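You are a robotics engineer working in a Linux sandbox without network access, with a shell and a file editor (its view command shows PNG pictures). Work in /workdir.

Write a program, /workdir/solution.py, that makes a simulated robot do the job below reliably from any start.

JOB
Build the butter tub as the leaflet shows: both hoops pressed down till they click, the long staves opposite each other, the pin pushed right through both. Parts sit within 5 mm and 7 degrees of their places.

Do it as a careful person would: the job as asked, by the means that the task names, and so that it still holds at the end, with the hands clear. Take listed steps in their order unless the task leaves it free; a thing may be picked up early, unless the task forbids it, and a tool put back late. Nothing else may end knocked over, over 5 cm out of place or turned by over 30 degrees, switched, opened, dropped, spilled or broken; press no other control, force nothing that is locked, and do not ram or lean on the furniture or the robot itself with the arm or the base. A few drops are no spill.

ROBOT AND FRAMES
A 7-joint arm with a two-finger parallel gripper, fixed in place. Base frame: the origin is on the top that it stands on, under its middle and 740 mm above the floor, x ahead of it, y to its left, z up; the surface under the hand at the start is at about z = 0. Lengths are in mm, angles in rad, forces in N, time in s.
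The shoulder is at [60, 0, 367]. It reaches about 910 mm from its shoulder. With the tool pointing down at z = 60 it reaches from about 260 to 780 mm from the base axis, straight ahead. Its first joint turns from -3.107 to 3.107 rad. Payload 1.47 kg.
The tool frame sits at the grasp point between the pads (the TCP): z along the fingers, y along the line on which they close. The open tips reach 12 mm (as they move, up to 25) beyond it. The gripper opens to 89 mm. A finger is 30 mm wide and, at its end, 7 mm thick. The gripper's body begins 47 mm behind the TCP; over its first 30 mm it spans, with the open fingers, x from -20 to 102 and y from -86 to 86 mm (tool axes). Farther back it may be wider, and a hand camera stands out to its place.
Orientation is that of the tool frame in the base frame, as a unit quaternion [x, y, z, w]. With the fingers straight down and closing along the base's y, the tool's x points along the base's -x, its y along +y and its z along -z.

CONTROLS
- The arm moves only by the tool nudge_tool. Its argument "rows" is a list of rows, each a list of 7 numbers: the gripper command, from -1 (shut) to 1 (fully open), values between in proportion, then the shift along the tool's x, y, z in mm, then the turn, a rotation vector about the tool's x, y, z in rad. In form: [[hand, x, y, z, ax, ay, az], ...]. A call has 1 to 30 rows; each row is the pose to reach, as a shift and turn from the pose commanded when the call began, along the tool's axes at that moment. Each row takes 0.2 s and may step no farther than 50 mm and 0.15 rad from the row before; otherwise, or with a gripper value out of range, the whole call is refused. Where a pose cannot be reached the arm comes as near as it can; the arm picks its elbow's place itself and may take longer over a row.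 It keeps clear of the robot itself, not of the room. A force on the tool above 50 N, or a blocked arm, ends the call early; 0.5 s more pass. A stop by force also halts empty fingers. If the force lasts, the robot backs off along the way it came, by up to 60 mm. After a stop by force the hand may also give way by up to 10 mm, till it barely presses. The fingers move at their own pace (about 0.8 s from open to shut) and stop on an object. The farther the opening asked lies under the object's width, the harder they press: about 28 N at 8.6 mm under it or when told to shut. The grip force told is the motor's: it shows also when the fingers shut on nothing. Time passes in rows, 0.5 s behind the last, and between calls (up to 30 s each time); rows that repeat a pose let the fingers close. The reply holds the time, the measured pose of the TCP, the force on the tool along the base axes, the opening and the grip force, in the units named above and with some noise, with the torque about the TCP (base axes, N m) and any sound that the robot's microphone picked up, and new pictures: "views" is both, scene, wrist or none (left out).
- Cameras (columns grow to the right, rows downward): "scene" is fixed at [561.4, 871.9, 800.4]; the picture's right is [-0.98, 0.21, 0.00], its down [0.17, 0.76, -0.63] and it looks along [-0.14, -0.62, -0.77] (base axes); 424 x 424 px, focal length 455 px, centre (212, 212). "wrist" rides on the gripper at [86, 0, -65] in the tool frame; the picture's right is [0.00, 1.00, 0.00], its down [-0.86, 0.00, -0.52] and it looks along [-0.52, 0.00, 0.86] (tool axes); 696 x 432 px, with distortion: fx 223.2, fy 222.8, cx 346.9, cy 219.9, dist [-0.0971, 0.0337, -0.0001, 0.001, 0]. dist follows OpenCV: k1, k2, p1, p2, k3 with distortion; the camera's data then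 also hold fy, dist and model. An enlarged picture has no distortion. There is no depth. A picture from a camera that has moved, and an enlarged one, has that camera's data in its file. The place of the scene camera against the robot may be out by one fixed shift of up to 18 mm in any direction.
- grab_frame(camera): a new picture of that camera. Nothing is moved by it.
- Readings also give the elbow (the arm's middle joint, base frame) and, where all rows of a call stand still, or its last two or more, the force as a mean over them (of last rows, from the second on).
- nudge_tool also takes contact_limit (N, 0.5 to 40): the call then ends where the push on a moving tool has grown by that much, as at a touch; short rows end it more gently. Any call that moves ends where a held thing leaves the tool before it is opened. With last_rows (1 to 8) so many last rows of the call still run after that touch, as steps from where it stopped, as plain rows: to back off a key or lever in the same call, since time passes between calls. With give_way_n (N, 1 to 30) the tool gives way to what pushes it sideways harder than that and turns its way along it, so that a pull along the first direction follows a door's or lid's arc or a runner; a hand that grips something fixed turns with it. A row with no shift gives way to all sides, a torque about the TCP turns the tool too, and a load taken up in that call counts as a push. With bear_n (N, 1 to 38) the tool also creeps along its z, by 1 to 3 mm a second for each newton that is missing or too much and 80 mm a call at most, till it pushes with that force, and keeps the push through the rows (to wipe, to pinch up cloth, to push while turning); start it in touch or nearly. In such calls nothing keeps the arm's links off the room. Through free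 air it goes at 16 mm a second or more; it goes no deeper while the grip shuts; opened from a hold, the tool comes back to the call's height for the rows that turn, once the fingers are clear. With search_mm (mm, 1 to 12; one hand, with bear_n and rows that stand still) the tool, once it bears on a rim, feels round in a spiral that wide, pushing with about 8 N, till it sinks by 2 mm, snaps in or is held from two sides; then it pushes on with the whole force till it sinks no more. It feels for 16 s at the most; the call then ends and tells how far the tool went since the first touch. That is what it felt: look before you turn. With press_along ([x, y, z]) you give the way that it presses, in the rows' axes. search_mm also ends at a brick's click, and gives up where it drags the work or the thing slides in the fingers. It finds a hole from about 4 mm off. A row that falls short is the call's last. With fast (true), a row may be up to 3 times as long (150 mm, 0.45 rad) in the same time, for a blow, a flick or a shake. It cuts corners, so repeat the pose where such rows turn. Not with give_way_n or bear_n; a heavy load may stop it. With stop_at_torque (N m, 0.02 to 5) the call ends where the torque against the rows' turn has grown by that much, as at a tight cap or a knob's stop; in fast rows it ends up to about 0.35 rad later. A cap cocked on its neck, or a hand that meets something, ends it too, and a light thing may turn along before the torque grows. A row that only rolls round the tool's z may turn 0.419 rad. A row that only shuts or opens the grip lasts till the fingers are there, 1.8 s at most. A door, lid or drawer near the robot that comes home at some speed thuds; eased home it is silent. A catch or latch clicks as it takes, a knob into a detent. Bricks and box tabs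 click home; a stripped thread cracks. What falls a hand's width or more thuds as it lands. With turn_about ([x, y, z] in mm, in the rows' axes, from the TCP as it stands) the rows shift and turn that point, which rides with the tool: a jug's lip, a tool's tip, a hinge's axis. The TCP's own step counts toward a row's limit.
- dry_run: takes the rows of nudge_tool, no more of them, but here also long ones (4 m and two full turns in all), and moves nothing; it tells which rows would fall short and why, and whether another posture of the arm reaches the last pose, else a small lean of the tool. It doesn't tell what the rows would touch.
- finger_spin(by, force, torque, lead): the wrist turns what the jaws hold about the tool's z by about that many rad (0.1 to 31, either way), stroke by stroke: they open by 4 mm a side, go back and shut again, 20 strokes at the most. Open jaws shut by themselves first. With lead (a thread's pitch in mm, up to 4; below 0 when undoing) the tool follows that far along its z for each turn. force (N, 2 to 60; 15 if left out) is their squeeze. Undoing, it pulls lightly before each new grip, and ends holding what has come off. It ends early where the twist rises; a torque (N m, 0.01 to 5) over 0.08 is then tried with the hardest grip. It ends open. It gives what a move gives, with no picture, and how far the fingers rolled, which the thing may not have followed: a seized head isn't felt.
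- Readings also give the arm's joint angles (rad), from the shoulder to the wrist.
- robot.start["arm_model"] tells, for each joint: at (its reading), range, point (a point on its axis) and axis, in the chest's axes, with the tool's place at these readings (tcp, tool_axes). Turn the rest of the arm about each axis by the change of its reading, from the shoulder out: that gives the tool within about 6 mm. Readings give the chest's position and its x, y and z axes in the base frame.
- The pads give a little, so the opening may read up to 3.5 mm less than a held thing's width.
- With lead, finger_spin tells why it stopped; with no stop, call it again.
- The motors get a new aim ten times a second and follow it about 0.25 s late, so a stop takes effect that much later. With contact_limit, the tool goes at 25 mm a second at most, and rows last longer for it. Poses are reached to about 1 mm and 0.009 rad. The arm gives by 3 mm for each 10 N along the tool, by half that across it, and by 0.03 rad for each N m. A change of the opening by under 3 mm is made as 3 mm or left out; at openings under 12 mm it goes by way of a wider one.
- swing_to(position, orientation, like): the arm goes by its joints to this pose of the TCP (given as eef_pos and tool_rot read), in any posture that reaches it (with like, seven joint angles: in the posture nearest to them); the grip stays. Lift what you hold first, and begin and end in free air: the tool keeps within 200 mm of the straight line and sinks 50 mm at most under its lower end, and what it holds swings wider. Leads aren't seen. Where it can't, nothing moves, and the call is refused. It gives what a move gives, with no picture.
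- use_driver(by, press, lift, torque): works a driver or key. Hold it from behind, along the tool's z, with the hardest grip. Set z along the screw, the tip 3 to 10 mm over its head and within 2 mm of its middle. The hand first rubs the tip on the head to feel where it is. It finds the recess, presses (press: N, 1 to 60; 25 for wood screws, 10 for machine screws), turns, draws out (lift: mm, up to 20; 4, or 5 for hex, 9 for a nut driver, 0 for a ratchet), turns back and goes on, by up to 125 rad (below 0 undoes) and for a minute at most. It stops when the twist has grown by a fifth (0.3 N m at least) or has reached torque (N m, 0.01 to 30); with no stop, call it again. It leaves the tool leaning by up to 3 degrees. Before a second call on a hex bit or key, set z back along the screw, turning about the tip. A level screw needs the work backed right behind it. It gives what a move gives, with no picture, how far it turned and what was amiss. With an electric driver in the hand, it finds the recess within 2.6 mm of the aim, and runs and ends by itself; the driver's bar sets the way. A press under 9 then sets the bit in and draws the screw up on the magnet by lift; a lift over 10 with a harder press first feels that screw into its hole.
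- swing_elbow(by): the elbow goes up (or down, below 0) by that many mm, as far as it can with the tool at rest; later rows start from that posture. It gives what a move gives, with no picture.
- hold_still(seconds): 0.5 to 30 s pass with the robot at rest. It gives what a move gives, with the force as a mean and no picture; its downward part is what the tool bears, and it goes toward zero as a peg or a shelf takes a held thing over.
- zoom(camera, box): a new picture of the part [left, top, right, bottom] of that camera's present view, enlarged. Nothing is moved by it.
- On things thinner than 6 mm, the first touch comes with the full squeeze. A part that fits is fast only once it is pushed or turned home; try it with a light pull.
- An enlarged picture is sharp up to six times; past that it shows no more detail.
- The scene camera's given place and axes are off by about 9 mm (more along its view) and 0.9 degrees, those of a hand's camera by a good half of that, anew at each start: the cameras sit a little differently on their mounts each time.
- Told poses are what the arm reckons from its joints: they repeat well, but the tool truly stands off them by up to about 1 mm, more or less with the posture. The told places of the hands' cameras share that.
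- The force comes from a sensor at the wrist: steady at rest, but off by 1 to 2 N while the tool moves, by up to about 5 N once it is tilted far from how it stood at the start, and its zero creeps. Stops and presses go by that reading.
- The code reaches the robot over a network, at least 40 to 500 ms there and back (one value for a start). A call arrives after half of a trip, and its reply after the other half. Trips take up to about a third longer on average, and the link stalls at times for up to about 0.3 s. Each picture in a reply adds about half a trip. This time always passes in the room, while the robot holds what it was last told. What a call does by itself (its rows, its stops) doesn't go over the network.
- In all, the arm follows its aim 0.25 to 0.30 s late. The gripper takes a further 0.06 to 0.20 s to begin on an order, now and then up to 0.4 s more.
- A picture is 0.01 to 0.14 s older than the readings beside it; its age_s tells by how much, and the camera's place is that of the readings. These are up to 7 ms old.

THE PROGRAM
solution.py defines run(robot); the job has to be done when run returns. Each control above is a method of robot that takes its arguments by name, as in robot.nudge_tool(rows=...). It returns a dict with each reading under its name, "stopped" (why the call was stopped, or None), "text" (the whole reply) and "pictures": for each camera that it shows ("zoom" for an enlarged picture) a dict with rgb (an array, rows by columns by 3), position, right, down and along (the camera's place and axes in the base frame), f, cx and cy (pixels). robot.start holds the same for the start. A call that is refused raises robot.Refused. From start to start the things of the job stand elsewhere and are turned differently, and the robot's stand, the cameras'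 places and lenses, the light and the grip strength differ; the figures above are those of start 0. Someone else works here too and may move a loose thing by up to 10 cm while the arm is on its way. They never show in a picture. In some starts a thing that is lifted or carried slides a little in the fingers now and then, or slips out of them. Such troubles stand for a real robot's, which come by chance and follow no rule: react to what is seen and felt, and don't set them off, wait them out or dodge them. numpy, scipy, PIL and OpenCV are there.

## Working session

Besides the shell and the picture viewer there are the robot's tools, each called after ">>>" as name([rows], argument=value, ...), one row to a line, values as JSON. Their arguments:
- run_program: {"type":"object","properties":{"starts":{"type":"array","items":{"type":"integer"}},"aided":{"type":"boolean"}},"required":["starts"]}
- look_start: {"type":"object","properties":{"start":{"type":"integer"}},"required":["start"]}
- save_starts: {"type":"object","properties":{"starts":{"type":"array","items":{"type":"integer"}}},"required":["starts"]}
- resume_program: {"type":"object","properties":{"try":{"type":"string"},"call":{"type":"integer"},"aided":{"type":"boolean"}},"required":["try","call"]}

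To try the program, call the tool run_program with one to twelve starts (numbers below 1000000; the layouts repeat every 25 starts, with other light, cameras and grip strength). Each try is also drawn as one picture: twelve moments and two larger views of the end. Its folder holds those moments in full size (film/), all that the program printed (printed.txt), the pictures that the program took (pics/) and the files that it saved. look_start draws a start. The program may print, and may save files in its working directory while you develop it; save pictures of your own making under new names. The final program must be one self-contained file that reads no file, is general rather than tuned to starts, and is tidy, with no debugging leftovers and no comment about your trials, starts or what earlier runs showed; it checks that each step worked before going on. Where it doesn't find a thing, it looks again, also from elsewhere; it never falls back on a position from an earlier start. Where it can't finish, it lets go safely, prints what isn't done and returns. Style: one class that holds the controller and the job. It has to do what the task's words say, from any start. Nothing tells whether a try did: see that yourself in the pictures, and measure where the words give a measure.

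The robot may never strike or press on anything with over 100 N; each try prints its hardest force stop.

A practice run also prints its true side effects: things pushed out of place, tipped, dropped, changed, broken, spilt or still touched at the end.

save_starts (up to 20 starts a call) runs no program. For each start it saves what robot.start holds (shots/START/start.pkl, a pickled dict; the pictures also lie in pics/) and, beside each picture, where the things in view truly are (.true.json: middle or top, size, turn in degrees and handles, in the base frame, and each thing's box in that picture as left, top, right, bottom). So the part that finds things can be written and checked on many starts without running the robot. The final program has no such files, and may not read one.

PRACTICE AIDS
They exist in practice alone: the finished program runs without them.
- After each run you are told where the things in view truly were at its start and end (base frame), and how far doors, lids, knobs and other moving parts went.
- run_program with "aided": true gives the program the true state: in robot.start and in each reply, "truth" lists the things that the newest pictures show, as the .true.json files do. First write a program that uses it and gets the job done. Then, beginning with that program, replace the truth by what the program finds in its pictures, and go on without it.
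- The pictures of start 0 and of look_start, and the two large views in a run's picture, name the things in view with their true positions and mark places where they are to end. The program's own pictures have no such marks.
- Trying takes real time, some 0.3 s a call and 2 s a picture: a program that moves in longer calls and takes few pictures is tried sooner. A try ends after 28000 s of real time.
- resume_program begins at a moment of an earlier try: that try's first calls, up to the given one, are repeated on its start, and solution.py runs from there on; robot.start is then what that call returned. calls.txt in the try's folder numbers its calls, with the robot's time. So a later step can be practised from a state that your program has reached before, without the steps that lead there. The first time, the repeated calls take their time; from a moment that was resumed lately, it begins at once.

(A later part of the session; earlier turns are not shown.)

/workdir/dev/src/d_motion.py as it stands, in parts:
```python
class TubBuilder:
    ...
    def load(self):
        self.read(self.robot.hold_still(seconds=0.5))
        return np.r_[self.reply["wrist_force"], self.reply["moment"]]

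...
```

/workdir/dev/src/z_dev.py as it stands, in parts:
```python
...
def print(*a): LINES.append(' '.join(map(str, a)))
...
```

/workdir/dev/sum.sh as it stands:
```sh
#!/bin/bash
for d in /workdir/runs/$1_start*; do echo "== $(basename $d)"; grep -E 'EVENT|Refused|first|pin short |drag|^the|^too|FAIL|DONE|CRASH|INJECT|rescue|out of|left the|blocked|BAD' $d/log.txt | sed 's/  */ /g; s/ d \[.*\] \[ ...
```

>>> run_program(starts=[424,400,401,402,403,404,405,406], aided=true)

```text
start 424: the program ran to its end; ended at 1177 s after 757 calls; force stops 0; side effects: none; picture: runs/064_start424/film.png
truly, at the start (base frame, mm): long stave middle [273.0, 99.0, 77.0], turned -53.0 degrees; short stave middle [201.0, 44.0, 58.0], turned -53.0 degrees; short stave middle [244.0, -11.0, 58.0], turned -53.0 degrees; short stave middle [286.0, -67.0, 58.0], turned -53.0 degrees; long stave middle [400.0, -69.0, 77.0], turned -53.0 degrees; short stave middle [328.0, -123.0, 58.0], turned -53.0 degrees; short stave middle [315.0, 43.0, 58.0], turned -53.0 degrees; short stave middle [358.0, -13.0, 58.0], turned -53.0 degrees; tub lid middle [157.0, 241.0, 17.0], turned 92.0 degrees; locking pin middle [828.0, -210.0, 7.0], turned -40.0 degrees; wide hoop middle [576.0, -339.0, 14.0], turned -48.0 degrees; narrow hoop middle [705.0, -473.0, 10.0], turned -70.0 degrees; tub bottom middle [523.0, -141.0, 15.0], turned -45.0 degrees; stave stand middle [300.0, -12.0, 11.0], turned -53.0 degrees; pin rest middle [764.0, -212.0, 12.0], turned -45.0 degrees; tub leaflet middle [626.0, 124.0, 133.0], turned -50.0 degrees
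truly, at the end (base frame, mm): long stave middle [482.0, -99.0, 85.0], turned -135.0 degrees; short stave middle [566.0, -100.0, 66.0], turned 135.0 degrees; long stave middle [566.0, -184.0, 85.0], turned 45.0 degrees; short stave middle [582.0, -142.0, 66.0], turned 90.0 degrees; short stave middle [524.0, -200.0, 66.0], turned 0.0 degrees; short stave middle [483.0, -183.0, 66.0], turned -45.0 degrees; tub lid middle [524.0, -142.0, 127.0], turned 135.0 degrees; locking pin middle [525.0, -143.0, 131.0], turned -45.0 degrees; wide hoop middle [524.0, -141.0, 26.0], turned -17.0 degrees; narrow hoop middle [524.0, -141.0, 104.0], turned -158.0 degrees; tub bottom middle [524.0, -141.0, 15.0], turned -45.0 degrees; pin rest middle [764.0, -212.0, 12.0], turned -45.0 degrees; tub leaflet middle [626.0, 124.0, 133.0], turned -50.0 degrees; stave stand middle [300.0, -12.0, 11.0], turned -53.0 degrees
['DONE 1176.9']

start 400: the program ran to its end; ended at 1036 s after 712 calls; force stops 0; side effects: none; picture: runs/064_start400/film.png
truly, at the start (base frame, mm): long stave middle [648.0, 208.0, 77.0], turned -136.0 degrees; short stave middle [585.0, 272.0, 58.0], turned -136.0 degrees; short stave middle [535.0, 224.0, 58.0], turned -136.0 degrees; short stave middle [485.0, 175.0, 58.0], turned -136.0 degrees; long stave middle [498.0, 61.0, 77.0], turned -136.0 degrees; short stave middle [435.0, 126.0, 58.0], turned -136.0 degrees; short stave middle [598.0, 159.0, 58.0], turned -136.0 degrees; short stave middle [548.0, 110.0, 58.0], turned -136.0 degrees; tub lid middle [602.0, 479.0, 17.0], turned 97.0 degrees; locking pin middle [264.0, -239.0, 22.0], turned -115.0 degrees; wide hoop middle [180.0, -138.0, 14.0], turned -134.0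 degrees; narrow hoop middle [12.0, -265.0, 10.0], turned -172.0 degrees; tub bottom middle [318.0, 7.0, 15.0], turned -135.0 degrees; stave stand middle [541.0, 167.0, 11.0], turned -136.0 degrees; tub leaflet middle [598.0, -89.0, 133.0], turned -132.0 degrees
truly, at the end (base frame, mm): long stave middle [361.0, 48.0, 85.0], turned 135.0 degrees; short stave middle [318.0, 66.0, 66.0], turned 180.0 degrees; short stave middle [318.0, -52.0, 66.0], turned 0.0 degrees; long stave middle [277.0, -35.0, 85.0], turned -45.0 degrees; short stave middle [259.0, 7.0, 66.0], turned -91.0 degrees; short stave middle [360.0, -36.0, 66.0], turned 46.0 degrees; short stave middle [277.0, 49.0, 66.0], turned -136.0 degrees; tub lid middle [319.0, 7.0, 127.0], turned 45.0 degrees; locking pin middle [319.0, 7.0, 131.0], turned -135.0 degrees; wide hoop middle [318.0, 6.0, 26.0], turned -104.0 degrees; narrow hoop middle [318.0, 6.0, 104.0], turned -145.0 degrees; tub bottom middle [318.0, 6.0, 15.0], turned -135.0 degrees; pin rest middle [266.0, -237.0, 12.0], turned -115.0 degrees; tub leaflet middle [598.0, -89.0, 133.0], turned -132.0 degrees; stave stand middle [541.0, 167.0, 11.0], turned -136.0 degrees
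['DONE 1035.7']

start 401: the program ran to its end; ended at 1268 s after 801 calls; force stops 0; side effects: none; picture: runs/064_start401/film.png
truly, at the start (base frame, mm): long stave middle [397.0, 580.0, 77.0], turned -86.0 degrees; short stave middle [308.0, 573.0, 58.0], turned -86.0 degrees; short stave middle [312.0, 504.0, 58.0], turned -86.0 degrees; short stave middle [317.0, 434.0, 58.0], turned -86.0 degrees; long stave middle [411.0, 370.0, 77.0], turned -86.0 degrees; short stave middle [322.0, 364.0, 58.0], turned -86.0 degrees; short stave middle [402.0, 510.0, 58.0], turned -86.0 degrees; short stave middle [407.0, 440.0, 58.0], turned -86.0 degrees; tub lid middle [168.0, 701.0, 17.0], turned -1.0 degrees; locking pin middle [405.0, -37.0, 22.0], turned -77.0 degrees; wide hoop middle [272.0, 54.0, 14.0], turned -85.0 degrees; narrow hoop middle [205.0, -139.0, 10.0], turned -61.0 degrees; tub bottom middle [270.0, 230.0, 15.0], turned -90.0 degrees; stave stand middle [359.0, 472.0, 11.0], turned -86.0 degrees; tub leaflet middle [565.0, 291.0, 133.0], turned -92.0 degrees
truly, at the end (base frame, mm): long stave middle [270.0, 289.0, 85.0], turned -179.0 degrees; short stave middle [395.0, 206.0, 7.0], turned -176.0 degrees; short stave middle [228.0, 188.0, 66.0], turned -45.0 degrees; short stave middle [211.0, 230.0, 66.0], turned -90.0 degrees; long stave middle [270.0, 171.0, 85.0], turned 0.0 degrees; short stave middle [311.0, 271.0, 66.0], turned 135.0 degrees; short stave middle [329.0, 230.0, 66.0], turned 88.0 degrees; short stave middle [311.0, 188.0, 66.0], turned 46.0 degrees; tub lid middle [168.0, 701.0, 17.0], turned -1.0 degrees; locking pin middle [405.0, -36.0, 22.0], turned -78.0 degrees; wide hoop middle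 [270.0, 230.0, 26.0], turned -86.0 degrees; narrow hoop middle [205.0, -139.0, 10.0], turned -61.0 degrees; tub bottom middle [270.0, 230.0, 15.0], turned -90.0 degrees; tub leaflet middle [565.0, 291.0, 133.0], turned -92.0 degrees; pin rest middle [405.0, -33.0, 12.0], turned -77.0 degrees; stave stand middle [359.0, 472.0, 11.0], turned -86.0 degrees
['FAILED too many tries went wrong']

start 402: the program ran to its end; ended at 186 s after 82 calls; force stops 0; side effects: none; picture: runs/064_start402/film.png
truly, at the start (base frame, mm): long stave middle [707.0, 227.0, 77.0], turned -135.0 degrees; short stave middle [643.0, 290.0, 58.0], turned -135.0 degrees; short stave middle [594.0, 241.0, 58.0], turned -135.0 degrees; short stave middle [544.0, 191.0, 58.0], turned -135.0 degrees; long stave middle [559.0, 78.0, 77.0], turned -135.0 degrees; short stave middle [495.0, 141.0, 58.0], turned -135.0 degrees; short stave middle [658.0, 177.0, 58.0], turned -135.0 degrees; short stave middle [608.0, 128.0, 58.0], turned -135.0 degrees; tub lid middle [706.0, 436.0, 17.0], turned -38.0 degrees; locking pin middle [399.0, -272.0, 22.0], turned -126.0 degrees; wide hoop middle [244.0, -140.0, 14.0], turned -131.0 degrees; narrow hoop middle [58.0, -247.0, 10.0], turned -113.0 degrees; stave stand middle [601.0, 184.0, 11.0], turned -135.0 degrees
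truly, at the end (base frame, mm): long stave middle [707.0, 227.0, 77.0], turned -135.0 degrees; short stave middle [643.0, 290.0, 58.0], turned -135.0 degrees; short stave middle [594.0, 241.0, 58.0], turned -135.0 degrees; short stave middle [544.0, 191.0, 58.0], turned -135.0 degrees; long stave middle [559.0, 78.0, 77.0], turned -135.0 degrees; short stave middle [495.0, 141.0, 58.0], turned -135.0 degrees; short stave middle [658.0, 177.0, 58.0], turned -135.0 degrees; short stave middle [608.0, 128.0, 58.0], turned -135.0 degrees; tub lid middle [706.0, 436.0, 17.0], turned -38.0 degrees; locking pin middle [399.0, -272.0, 22.0], turned -126.0 degrees; wide hoop middle [244.0, -140.0, 14.0], turned -131.0 degrees; narrow hoop middle [58.0, -247.0, 10.0], turned -113.0 degrees; pin rest middle [401.0, -269.0, 12.0], turned -126.0 degrees; juniper billet middle [347.0, -488.0, 28.0], turned -137.0 degrees
['FAILED the arm did not get where it should']

start 403: the program ran to its end; ended at 1134 s after 687 calls; force stops 0; side effects: none; picture: runs/064_start403/film.png
truly, at the start (base frame, mm): long stave middle [559.0, 129.0, 77.0], turned -138.0 degrees; short stave middle [499.0, 195.0, 58.0], turned -138.0 degrees; short stave middle [447.0, 149.0, 58.0], turned -138.0 degrees; short stave middle [395.0, 102.0, 58.0], turned -138.0 degrees; long stave middle [403.0, -12.0, 77.0], turned -138.0 degrees; short stave middle [342.0, 55.0, 58.0], turned -138.0 degrees; short stave middle [507.0, 82.0, 58.0], turned -138.0 degrees; short stave middle [455.0, 35.0, 58.0], turned -138.0 degrees; tub lid middle [740.0, 252.0, 17.0], turned -28.0 degrees; locking pin middle [166.0, -378.0, 22.0], turned -135.0 degrees; wide hoop middle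 [135.0, -228.0, 14.0], turned -148.0 degrees; narrow hoop middle [-54.0, -325.0, 10.0], turned -125.0 degrees; stave stand middle [450.0, 92.0, 11.0], turned -138.0 degrees
truly, at the end (base frame, mm): long stave middle [241.0, -141.0, 85.0], turned -46.0 degrees; short stave middle [242.0, -57.0, 66.0], turned -136.0 degrees; short stave middle [342.0, -99.0, 66.0], turned 90.0 degrees; short stave middle [225.0, -99.0, 66.0], turned -91.0 degrees; long stave middle [326.0, -58.0, 85.0], turned 135.0 degrees; short stave middle [325.0, -141.0, 66.0], turned 45.0 degrees; short stave middle [284.0, -41.0, 66.0], turned 180.0 degrees; short stave middle [283.0, -158.0, 66.0], turned 0.0 degrees; tub lid middle [284.0, -100.0, 127.0], turned 45.0 degrees; locking pin middle [282.0, -100.0, 131.0], turned -136.0 degrees; wide hoop middle [283.0, -100.0, 26.0], turned -119.0 degrees; narrow hoop middle [283.0, -100.0, 104.0], turned -96.0 degrees; tub bottom middle [283.0, -100.0, 15.0], turned -135.0 degrees; pin rest middle [168.0, -375.0, 12.0], turned -135.0 degrees; tub leaflet middle [553.0, -191.0, 133.0], turned -144.0 degrees; stave stand middle [450.0, 92.0, 11.0], turned -138.0 degrees
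['DONE 1134.0']

start 404: the program ran to its end; ended at 1030 s after 710 calls; force stops 0; side effects: none; picture: runs/064_start404/film.png
truly, at the start (base frame, mm): long stave middle [560.0, 216.0, 77.0], turned -120.0 degrees; short stave middle [482.0, 261.0, 58.0], turned -120.0 degrees; short stave middle [447.0, 200.0, 58.0], turned -120.0 degrees; short stave middle [412.0, 139.0, 58.0], turned -120.0 degrees; long stave middle [455.0, 34.0, 77.0], turned -120.0 degrees; short stave middle [377.0, 79.0, 58.0], turned -120.0 degrees; short stave middle [525.0, 155.0, 58.0], turned -120.0 degrees; short stave middle [490.0, 94.0, 58.0], turned -120.0 degrees; tub lid middle [641.0, 364.0, 17.0], turned 6.0 degrees; locking pin middle [190.0, -381.0, 7.0], turned 49.0 degrees; wide hoop middle [147.0, -153.0, 14.0], turned -149.0 degrees; narrow hoop middle [-43.0, -240.0, 10.0], turned -156.0 degrees; tub leaflet middle [533.0, -115.0, 133.0], turned -130.0 degrees; stave stand middle [468.0, 147.0, 11.0], turned -120.0 degrees; tub bottom middle [283.0, -28.0, 15.0], turned -135.0 degrees; juniper billet middle [877.0, 113.0, 20.0], turned -132.0 degrees
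truly, at the end (base frame, mm): long stave middle [325.0, 14.0, 85.0], turned 135.0 degrees; short stave middle [283.0, -87.0, 66.0], turned 0.0 degrees; short stave middle [241.0, 14.0, 66.0], turned -135.0 degrees; short stave middle [325.0, -70.0, 66.0], turned 45.0 degrees; long stave middle [240.0, -71.0, 85.0], turned -46.0 degrees; short stave middle [282.0, 30.0, 66.0], turned -180.0 degrees; short stave middle [224.0, -28.0, 66.0], turned -90.0 degrees; tub lid middle [283.0, -28.0, 127.0], turned -135.0 degrees; locking pin middle [282.0, -29.0, 131.0], turned -136.0 degrees; wide hoop middle [283.0, -29.0, 26.0], turned -120.0 degrees; narrow hoop middle [283.0, -29.0, 104.0], turned -79.0 degrees; tub bottom middle [283.0, -29.0, 15.0], turned -135.0 degrees; pin rest middle [212.0, -270.0, 12.0], turned -135.0 degrees; tub leaflet middle [533.0, -115.0, 133.0], turned -130.0 degrees; stave stand middle [468.0, 147.0, 11.0], turned -120.0 degrees
['DONE 1029.6']

start 405: the program ran to its end; ended at 933 s after 663 calls; force stops 0; side effects: none; picture: runs/064_start405/film.png
truly, at the start (base frame, mm): long stave middle [502.0, 208.0, 77.0], turned -123.0 degrees; short stave middle [426.0, 257.0, 58.0], turned -123.0 degrees; short stave middle [388.0, 198.0, 58.0], turned -123.0 degrees; short stave middle [350.0, 139.0, 58.0], turned -123.0 degrees; long stave middle [388.0, 31.0, 77.0], turned -123.0 degrees; short stave middle [312.0, 80.0, 58.0], turned -123.0 degrees; short stave middle [464.0, 149.0, 58.0], turned -123.0 degrees; short stave middle [426.0, 90.0, 58.0], turned -123.0 degrees; tub lid middle [687.0, 229.0, 17.0], turned -95.0 degrees; locking pin middle [235.0, -335.0, 22.0], turned -140.0 degrees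; wide hoop middle [146.0, -207.0, 14.0], turned -137.0 degrees; narrow hoop middle [-62.0, -295.0, 10.0], turned -161.0 degrees; stave stand middle [407.0, 144.0, 11.0], turned -123.0 degrees; tub leaflet middle [591.0, -196.0, 133.0], turned -134.0 degrees; tub bottom middle [283.0, -99.0, 15.0], turned -135.0 degrees
truly, at the end (base frame, mm): long stave middle [242.0, -141.0, 85.0], turned -45.0 degrees; short stave middle [283.0, -158.0, 66.0], turned 0.0 degrees; short stave middle [284.0, -40.0, 66.0], turned -179.0 degrees; long stave middle [326.0, -57.0, 85.0], turned 135.0 degrees; short stave middle [325.0, -141.0, 66.0], turned 44.0 degrees; short stave middle [242.0, -56.0, 66.0], turned -135.0 degrees; short stave middle [225.0, -98.0, 66.0], turned -91.0 degrees; tub lid middle [284.0, -99.0, 127.0], turned -135.0 degrees; locking pin middle [284.0, -98.0, 131.0], turned -135.0 degrees; wide hoop middle [283.0, -99.0, 26.0], turned -106.0 degrees; narrow hoop middle [283.0, -99.0, 104.0], turned -130.0 degrees; tub bottom middle [283.0, -99.0, 15.0], turned -135.0 degrees; pin rest middle [238.0, -333.0, 12.0], turned -140.0 degrees; tub leaflet middle [591.0, -196.0, 133.0], turned -134.0 degrees; stave stand middle [407.0, 144.0, 11.0], turned -123.0 degrees
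['DONE 933.0']

start 406: the program ran to its end; ended at 959 s after 682 calls; force stops 0; side effects: none; picture: runs/064_start406/film.png
truly, at the start (base frame, mm): long stave middle [567.0, 302.0, 77.0], turned -131.0 degrees; short stave middle [499.0, 361.0, 58.0], turned -131.0 degrees; short stave middle [454.0, 308.0, 58.0], turned -131.0 degrees; short stave middle [408.0, 255.0, 58.0], turned -131.0 degrees; long stave middle [430.0, 143.0, 77.0], turned -131.0 degrees; short stave middle [362.0, 202.0, 58.0], turned -131.0 degrees; short stave middle [522.0, 249.0, 58.0], turned -131.0 degrees; short stave middle [476.0, 196.0, 58.0], turned -131.0 degrees; tub lid middle [719.0, 342.0, 17.0], turned 127.0 degrees; locking pin middle [292.0, -266.0, 22.0], turned -122.0 degrees; wide hoop middle [203.0, -141.0, 14.0], turned -113.0 degrees; narrow hoop middle [8.0, -263.0, 10.0], turned -157.0 degrees; stave stand middle [465.0, 252.0, 11.0], turned -131.0 degrees
truly, at the end (base frame, mm): long stave middle [396.0, 13.0, 85.0], turned 134.0 degrees; short stave middle [355.0, 31.0, 66.0], turned 179.0 degrees; short stave middle [295.0, -29.0, 66.0], turned -90.0 degrees; short stave middle [312.0, 13.0, 66.0], turned -134.0 degrees; long stave middle [312.0, -71.0, 85.0], turned -46.0 degrees; short stave middle [395.0, -71.0, 66.0], turned 45.0 degrees; short stave middle [353.0, -88.0, 66.0], turned 2.0 degrees; tub lid middle [355.0, -29.0, 127.0], turned 45.0 degrees; locking pin middle [355.0, -28.0, 131.0], turned -136.0 degrees; wide hoop middle [354.0, -28.0, 26.0], turned -83.0 degrees; narrow hoop middle [354.0, -28.0, 104.0], turned -127.0 degrees; tub bottom middle [354.0, -28.0, 15.0], turned -135.0 degrees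; pin rest middle [295.0, -264.0, 12.0], turned -121.0 degrees; tub leaflet middle [636.0, -159.0, 133.0], turned -129.0 degrees; stave stand middle [464.0, 252.0, 11.0], turned -131.0 degrees
['DONE 958.8']
```

```bash
cd /workdir; dev/sum.sh 064 130; tail -12 runs/064_start402/log.txt | cut -c1-260
```

```text
== 064_start400
EVENT slide locking pin [0.1 0.1 1.7] 3.0|EVENT slide short stave [-5. -2.1 16.7] 1.0|EVENT slide narrow hoop [-1.2 0.4 3.6] 0.0| [134 t921] drag [2.0, 1.4, 6.9]| [155 t1034] pin short -0.65 [0.3, 0.2, 0.4]|DONE 1035.7|
== 064_start401
 !! stopped in row 4: the held thing left the tool [411.5 371.8 268.5] [-1.3 -0.4 2. 2. 0.5 1.1 2. ] 0.0|the long stave slipped out|EVENT slide short stave [-1.3 0.7 5.5] 0.0|EVENT slide short stave [-0.8 -1.8 9.3] 0.0| !! stopped in row 9: the held thing left the tool [218.4 282. 279.4] [ 0.3 -0.6 0.7 2.6 0.5 1.1 -0.1] 0.0|the short stave slipped out| [140 t844] rescue [17.5 72.8] [16.9 0. 61.5] 64.42 upright 1.0| !! stopped in row 6: the held thing left the tool [281. 424.6 212. ] [ 0.9 0.4 0.2 1.9 -0.1 1.2 -0.2] 0.0|the short stave slipped out| [153 t925] rescue [16.5 72.8] [-18.6 -0. 61.5] 64.42 upright 1.0|EVENT slide short stave [-1. -1.3 1.9] -3.0| !! stopped in row 13: the held thing left the tool [300.8 216.3 278.9] [ 0.3 -0.5 0.4 2.6 0.2 1. 0. ] 0.0|the short stave slipped out| [176 t1071] rescue [17.6 17.2] [-18.6 -0. 18.5] 64.42 upright 0.0|the fingers did not get down to the short stave| [183 t1124] rescue [40.5 40.1] [-19.6 -0. 40.8] 64.42 upright 0.0|the fingers did not get down to the short stave| [190 t1170] rescue [17.6 17.2] [-18.6 -0. 18.5] 64.42 upright 0.0|the fingers did not get down to the short stave| [197 t1209] rescue [40.5 40.1] [-19.6 -0. 40.8] 64.42 upright 0.0|the fingers did not get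 down to the short stave| [204 t1250] rescue [17.6 17.2] [-18.6 -0. 18.5] 64.42 upright 0.0|the fingers did not get down to the short stave|FAILED too many tries went wrong|
== 064_start402
 !! out of reach, : row 1 (row 1: joint 1, 2 at its end (1 is at the shoulder); short by 18.0 mm and 0.0 rad) [ 57.3 -260.3 248.2]| !! out of reach, : row 1 (row 1: joint 1, 2 at its end (1 is at the shoulder); short by 5.0 mm and 0.0 rad) [ 58.3 -260.4 245.9] |FAILED the arm did not get where it should|
== 064_start403
 [131 t992] drag [1.6, 1.6, 6.8]| [152 t1131] pin short -0.22 [-0.7, -0.3, 0.2]|DONE 1134.0|
== 064_start404
 [154 t1027] pin short -0.05 [0.2, -0.9, 0.6]|DONE 1029.6|
== 064_start405
EVENT slide locking pin [ 2.1 -0.3 1.5] -1.0| [142 t931] pin short 0.51 [0.4, 0.4, -0.2]|DONE 933.0|
== 064_start406
 [58 t349] first 6.26 [-0.2, 0.2, 1.0]|EVENT slide long stave [-0.4 -0. 7.1] 0.0| [77 t471] hold short stave 0.59 0.26 0.59 err [-0.7 0.9 2.8] tilt 3/2 BAD|EVENT slide short stave [ 5.4 1.3 12.1] -3.0| [78 t478] hold short stave 0.67 0.67 0.72 err [-0.1 1.5 2.6] tilt 1/1 BAD| [80 t490] first 2.69 [0.5, 0.0, 0.6]| [81 t490] hold short stave 0.58 0.58 0.61 err [0.6 1.9 2.5] tilt 0/0 BAD| [110 t674] inspect short stave 0.71 err [ 0.1 -0.6 3. ] tilt 1/0 BAD| [133 t872] drag [3.2, 2.0, 7.0]|EVENT slide tub lid [-0.1 -0.1 5.2] -0.0| [146 t956] pin short 0.39 [-0.3, -0.9, 0.0]|DONE 958.8|
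== 064_start424
 !! stopped in row 4: the held thing left the tool [ 643.1 -320.4 62.8] [-0.3 1.1 -0.3 1.2 0.3 0.9 0.6] 0.0|the wide hoop slipped out|EVENT slide long stave [-0.4 0.1 7.2] 0.0|EVENT slide short stave [-0.6 0.4 6.4] 0.0| [116 t764] rescue [21.4 21.2] [-15.1 -0. 95.5] 64.42 upright 1.0| [134 t880] still narrow hoop 0.67 err [-0.1 -3.3 -0.5] tilt 0/0 BAD|EVENT slide narrow hoop [0.4 0.7 0.1] -1.0| !! out of reach, : row 3 (row 3: the arm would meet the robot's body; short by 8.0 mm and 0.0 rad) [157.2 240.9 49.7] [ 0.6 0.5 0|the fingers did not get down to the tub lid| [170 t1174] pin short 0.57 [0.6, 0.4, -0.9]| [171 t1177] inspect locking pin 0.72 err [0.3 0.2 3.5] tilt 1/68 BAD|DONE 1176.9|
  [23 t150] confirm locking pin [0.45, 0.7]
  [23 t150] guess pin rest 0.58
  [23 t150] choose 11.22 0
  [24 t159] search pin rest 0.57
  [24 t159] choose 21.88 0
  [27 t170] confirm pin rest [0.77]
  [27 t170] guess narrow hoop 0.65
  [27 t170] choose 1.9 0
   !! out of reach, : row 1 (row 1: joint 1, 2 at its end (1 is at the shoulder); short by 18.0 mm and 0.0 rad) [  57.3 -260.3  248.2] [-3.1  2.1  2.2  2.7 -1.2  2.3  2.7] 88.8
   !! out of reach, : row 1 (row 1: joint 1, 2 at its end (1 is at the shoulder); short by 5.0 mm and 0.0 rad) [  58.3 -260.4  245.9] [-3.1  2.1  2.2  2.7 -1.2  2.3  2.8] 88.8
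FAILED the arm did not get where it should
TRUTH [('long stave', [-380.0, 70.0, 77.0], 0), ('short stave', [-380.0, -20.0, 58.0], 0), ('short stave', [-310.0, -20.0, 58.0], 0), ('short stave', [-240.0, -20.0, 58.0], 0), ('long stave', [-170.0, 70.0, 77.0], 0), ('short stave', [-170.0, -20.0, 58.0], 0),
```

View /workdir/runs/064_start401/film.png

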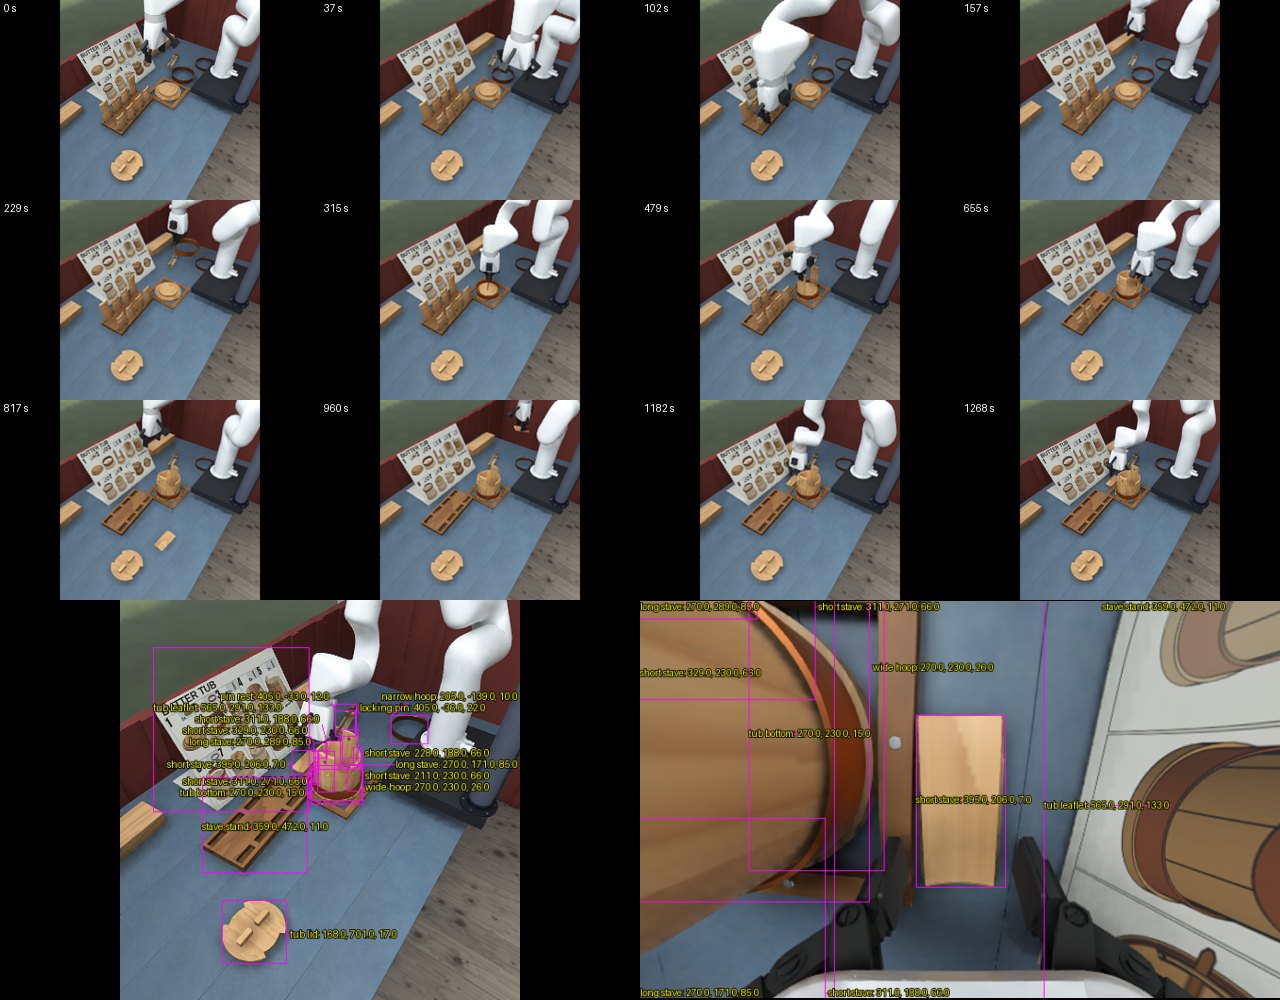

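```bash
cd /workdir; cat > /tmp/q.py <<'E'
import pickle, numpy as np,sys
np.set_printoptions(precision=1,suppress=True,linewidth=170)
L=pickle.load(open('runs/064_start402/log.pkl','rb'))['log']
for i,e in enumerate(L):
    if i<18: continue
    T=e['tool']; p=T[:3,3]; print(i,e['kind'],e['name'],p,'r',np.hypot(p[0]-60,p[1]).round(),'b',np.arctan2(p[1],p[0]-60).round(2),'head',np.arctan2(T[1,0],T[0,0]).round(2), e['joints'])
E
python /tmp/q.py; grep -B2 -E 'rescue' runs/064_start401/log.txt | grep -E 'choose|spot|rescue' | cut -c1-120; tail -3 runs/064_start402/calls.txt; grep -n -E 'choose|wrist|lid' runs/064_start424/log.txt | tail -22 | cut -c1-120
```

```text
18 look_around tub lid [607.4 368.  200.1] r 660.0 b 0.59 head 0.07 [-2.1 -0.9  2.4  1.2  0.6  1.2  0.2]
19 look_around tub lid [607.4 368.1 200.2] r 660.0 b 0.59 head 1.07 [-2.2 -0.9  2.6  1.2  0.5  1.2 -0.7]
20 find_resting None [ 340.6 -225.6  199.9] r 360.0 b -0.68 head 0.9 [-2.5  0.6  1.8  2.6 -0.8  0.9 -1. ]
21 look_around locking pin [ 340.9 -225.1  199.8] r 360.0 b -0.68 head -0.2 [-2.6  0.4  1.9  2.6 -0.5  0.8 -0.1]
22 look_around locking pin [ 341.1 -225.6  200. ] r 360.0 b -0.68 head -1.2 [-2.7  0.3  2.   2.6 -0.4  0.7  0.9]
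23 look_around locking pin [ 340.9 -224.9  199.5] r 360.0 b -0.68 head -2.2 [-2.7  0.3  2.   2.6 -0.4  0.7  1.8]
24 find_resting None [ 342.3 -223.6  200.6] r 360.0 b -0.67 head -2.24 [-2.7  0.3  2.   2.6 -0.4  0.7  1.9]
25 look_around pin rest [ 343.2 -222.5  200.3] r 360.0 b -0.67 head -2.24 [-2.7  0.3  2.   2.6 -0.4  0.7  1.9]
26 look_around pin rest [ 342.3 -223.8  199.9] r 360.0 b -0.67 head -1.24 [-2.5  0.5  1.9  2.6 -0.6  0.8  1. ]
27 look_around pin rest [ 342.3 -222.8  200.4] r 360.0 b -0.67 head 3.04 [-2.8  0.3  2.1  2.6 -0.4  0.7  2.9]
28 run None [  58.3 -260.4  245.9] r 260.0 b -1.58 head 3.13 [-3.1  2.1  2.2  2.7 -1.2  2.3  2.8]
  [140 t844] spot [440.  80.] 6.18 357.92
  [140 t844] choose 34.74 0
  [140 t844] rescue [17.5 72.8] [16.9  0.  61.5] 64.42 upright 1.0
  [153 t925] spot [440.  80.] 6.18 357.92
  [153 t925] choose 33.67 0
  [153 t925] rescue [16.5 72.8] [-18.6  -0.   61.5] 64.42 upright 1.0
  [176 t1071] spot [440.  80.] 6.18 357.92
  [176 t1071] choose 222.13 0
  [176 t1071] rescue [17.6 17.2] [-18.6  -0.   18.5] 64.42 upright 0.0
  [183 t1124] spot [440.  80.] 6.18 357.92
  [183 t1124] choose 271.56 0
  [183 t1124] rescue [40.5 40.1] [-19.6  -0.   40.8] 64.42 upright 0.0
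  [190 t1170] spot [440.  80.] 6.18 357.92
  [190 t1170] choose 316.11 0
  [190 t1170] rescue [17.6 17.2] [-18.6  -0.   18.5] 64.42 upright 0.0
  [197 t1209] spot [440.  80.] 6.18 357.92
  [197 t1209] choose 348.04 0
  [197 t1209] rescue [40.5 40.1] [-19.6  -0.   40.8] 64.42 upright 0.0
  [204 t1250] spot [440.  80.] 6.18 357.92
  [204 t1250] choose 404.34 0
  [204 t1250] rescue [17.6 17.2] [-18.6  -0.   18.5] 64.42 upright 0.0
80 184.5 s nudge_tool
81 184.8 s zoom
82 185.4 s grab_frame
216:  [141 t923] choose 41.77 0
224:  [147 t958] choose 0 0
241:  [148 t1000] choose 24.4 0
248:  [154 t1035] choose 0.44 0
249:  [155 t1044] still tub lid d [ 0.5 -1.   0. ] [0.  0.  0.2] 0.69 err [ 0.3 -0.2  0. ] tilt 0/0
250:  [155 t1044] choose 48.98 1
251:  wrist 1 [-0.9  0.5  1.4  1.8  2.6 -1.3 -1. ]
252:  [156 t1062] track tub lid d [0.8 0.2 0. ] [ 0.   0.  -0.1] 0.73 err [ 1.1 -0.   0. ] tilt 0/0
253:  [157 t1064] track tub lid d [-0.3 -0.3  0. ] [0. 0. 0.] 0.76 err [ 0.8 -0.3  0. ] tilt 0/0
255:the fingers did not get down to the tub lid
257:  wrist 0 [ 0.1 -0.3  0.   2.3  0.   1.1  1.6]
258:  [157 t1085] choose 1.21 0
259:  [158 t1088] still tub lid d [-0.9 -0.2  0. ] [0.  0.  0.1] 0.71 err [-0.1 -0.5  0. ] tilt 0/0
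260:  [158 t1088] choose 70.89 0
261:  [159 t1093] track tub lid d [0.2 0.3 0. ] [ 0.   0.  -0.1] 0.77 err [ 0.  -0.1  0. ] tilt 0/0
262:  [160 t1094] track tub lid d [-0.4  0.1  0. ] [0.  0.  0.1] 0.8 err [-0.4  0.   0. ] tilt 0/0
263:  [161 t1106] hold tub lid d [ 0.3 -0.5 -0. ] [ 0.  -0.1  0. ] 0.76 0.76 0.77 err [ 0.4 -0.7 -0.5] tilt 0/0
264:  [162 t1114] hold tub lid d [0.1 0.2 0. ] [ 0.2 -0.1  0.1] 0.74 0.74 0.76 err [0.8 0.6 0.3] tilt 1/0
266:  [163 t1122] lid proud 0.12
267:  [164 t1124] inspect tub lid d [-0.3 -0.2 -0.8] [ 0.  -0.1  0.1] 0.77 err [ 0.  -0.2 -0.8] tilt 0/0
270:  [165 t1124] choose 14.35 0
272:  [166 t1131] choose 46.45 0
```

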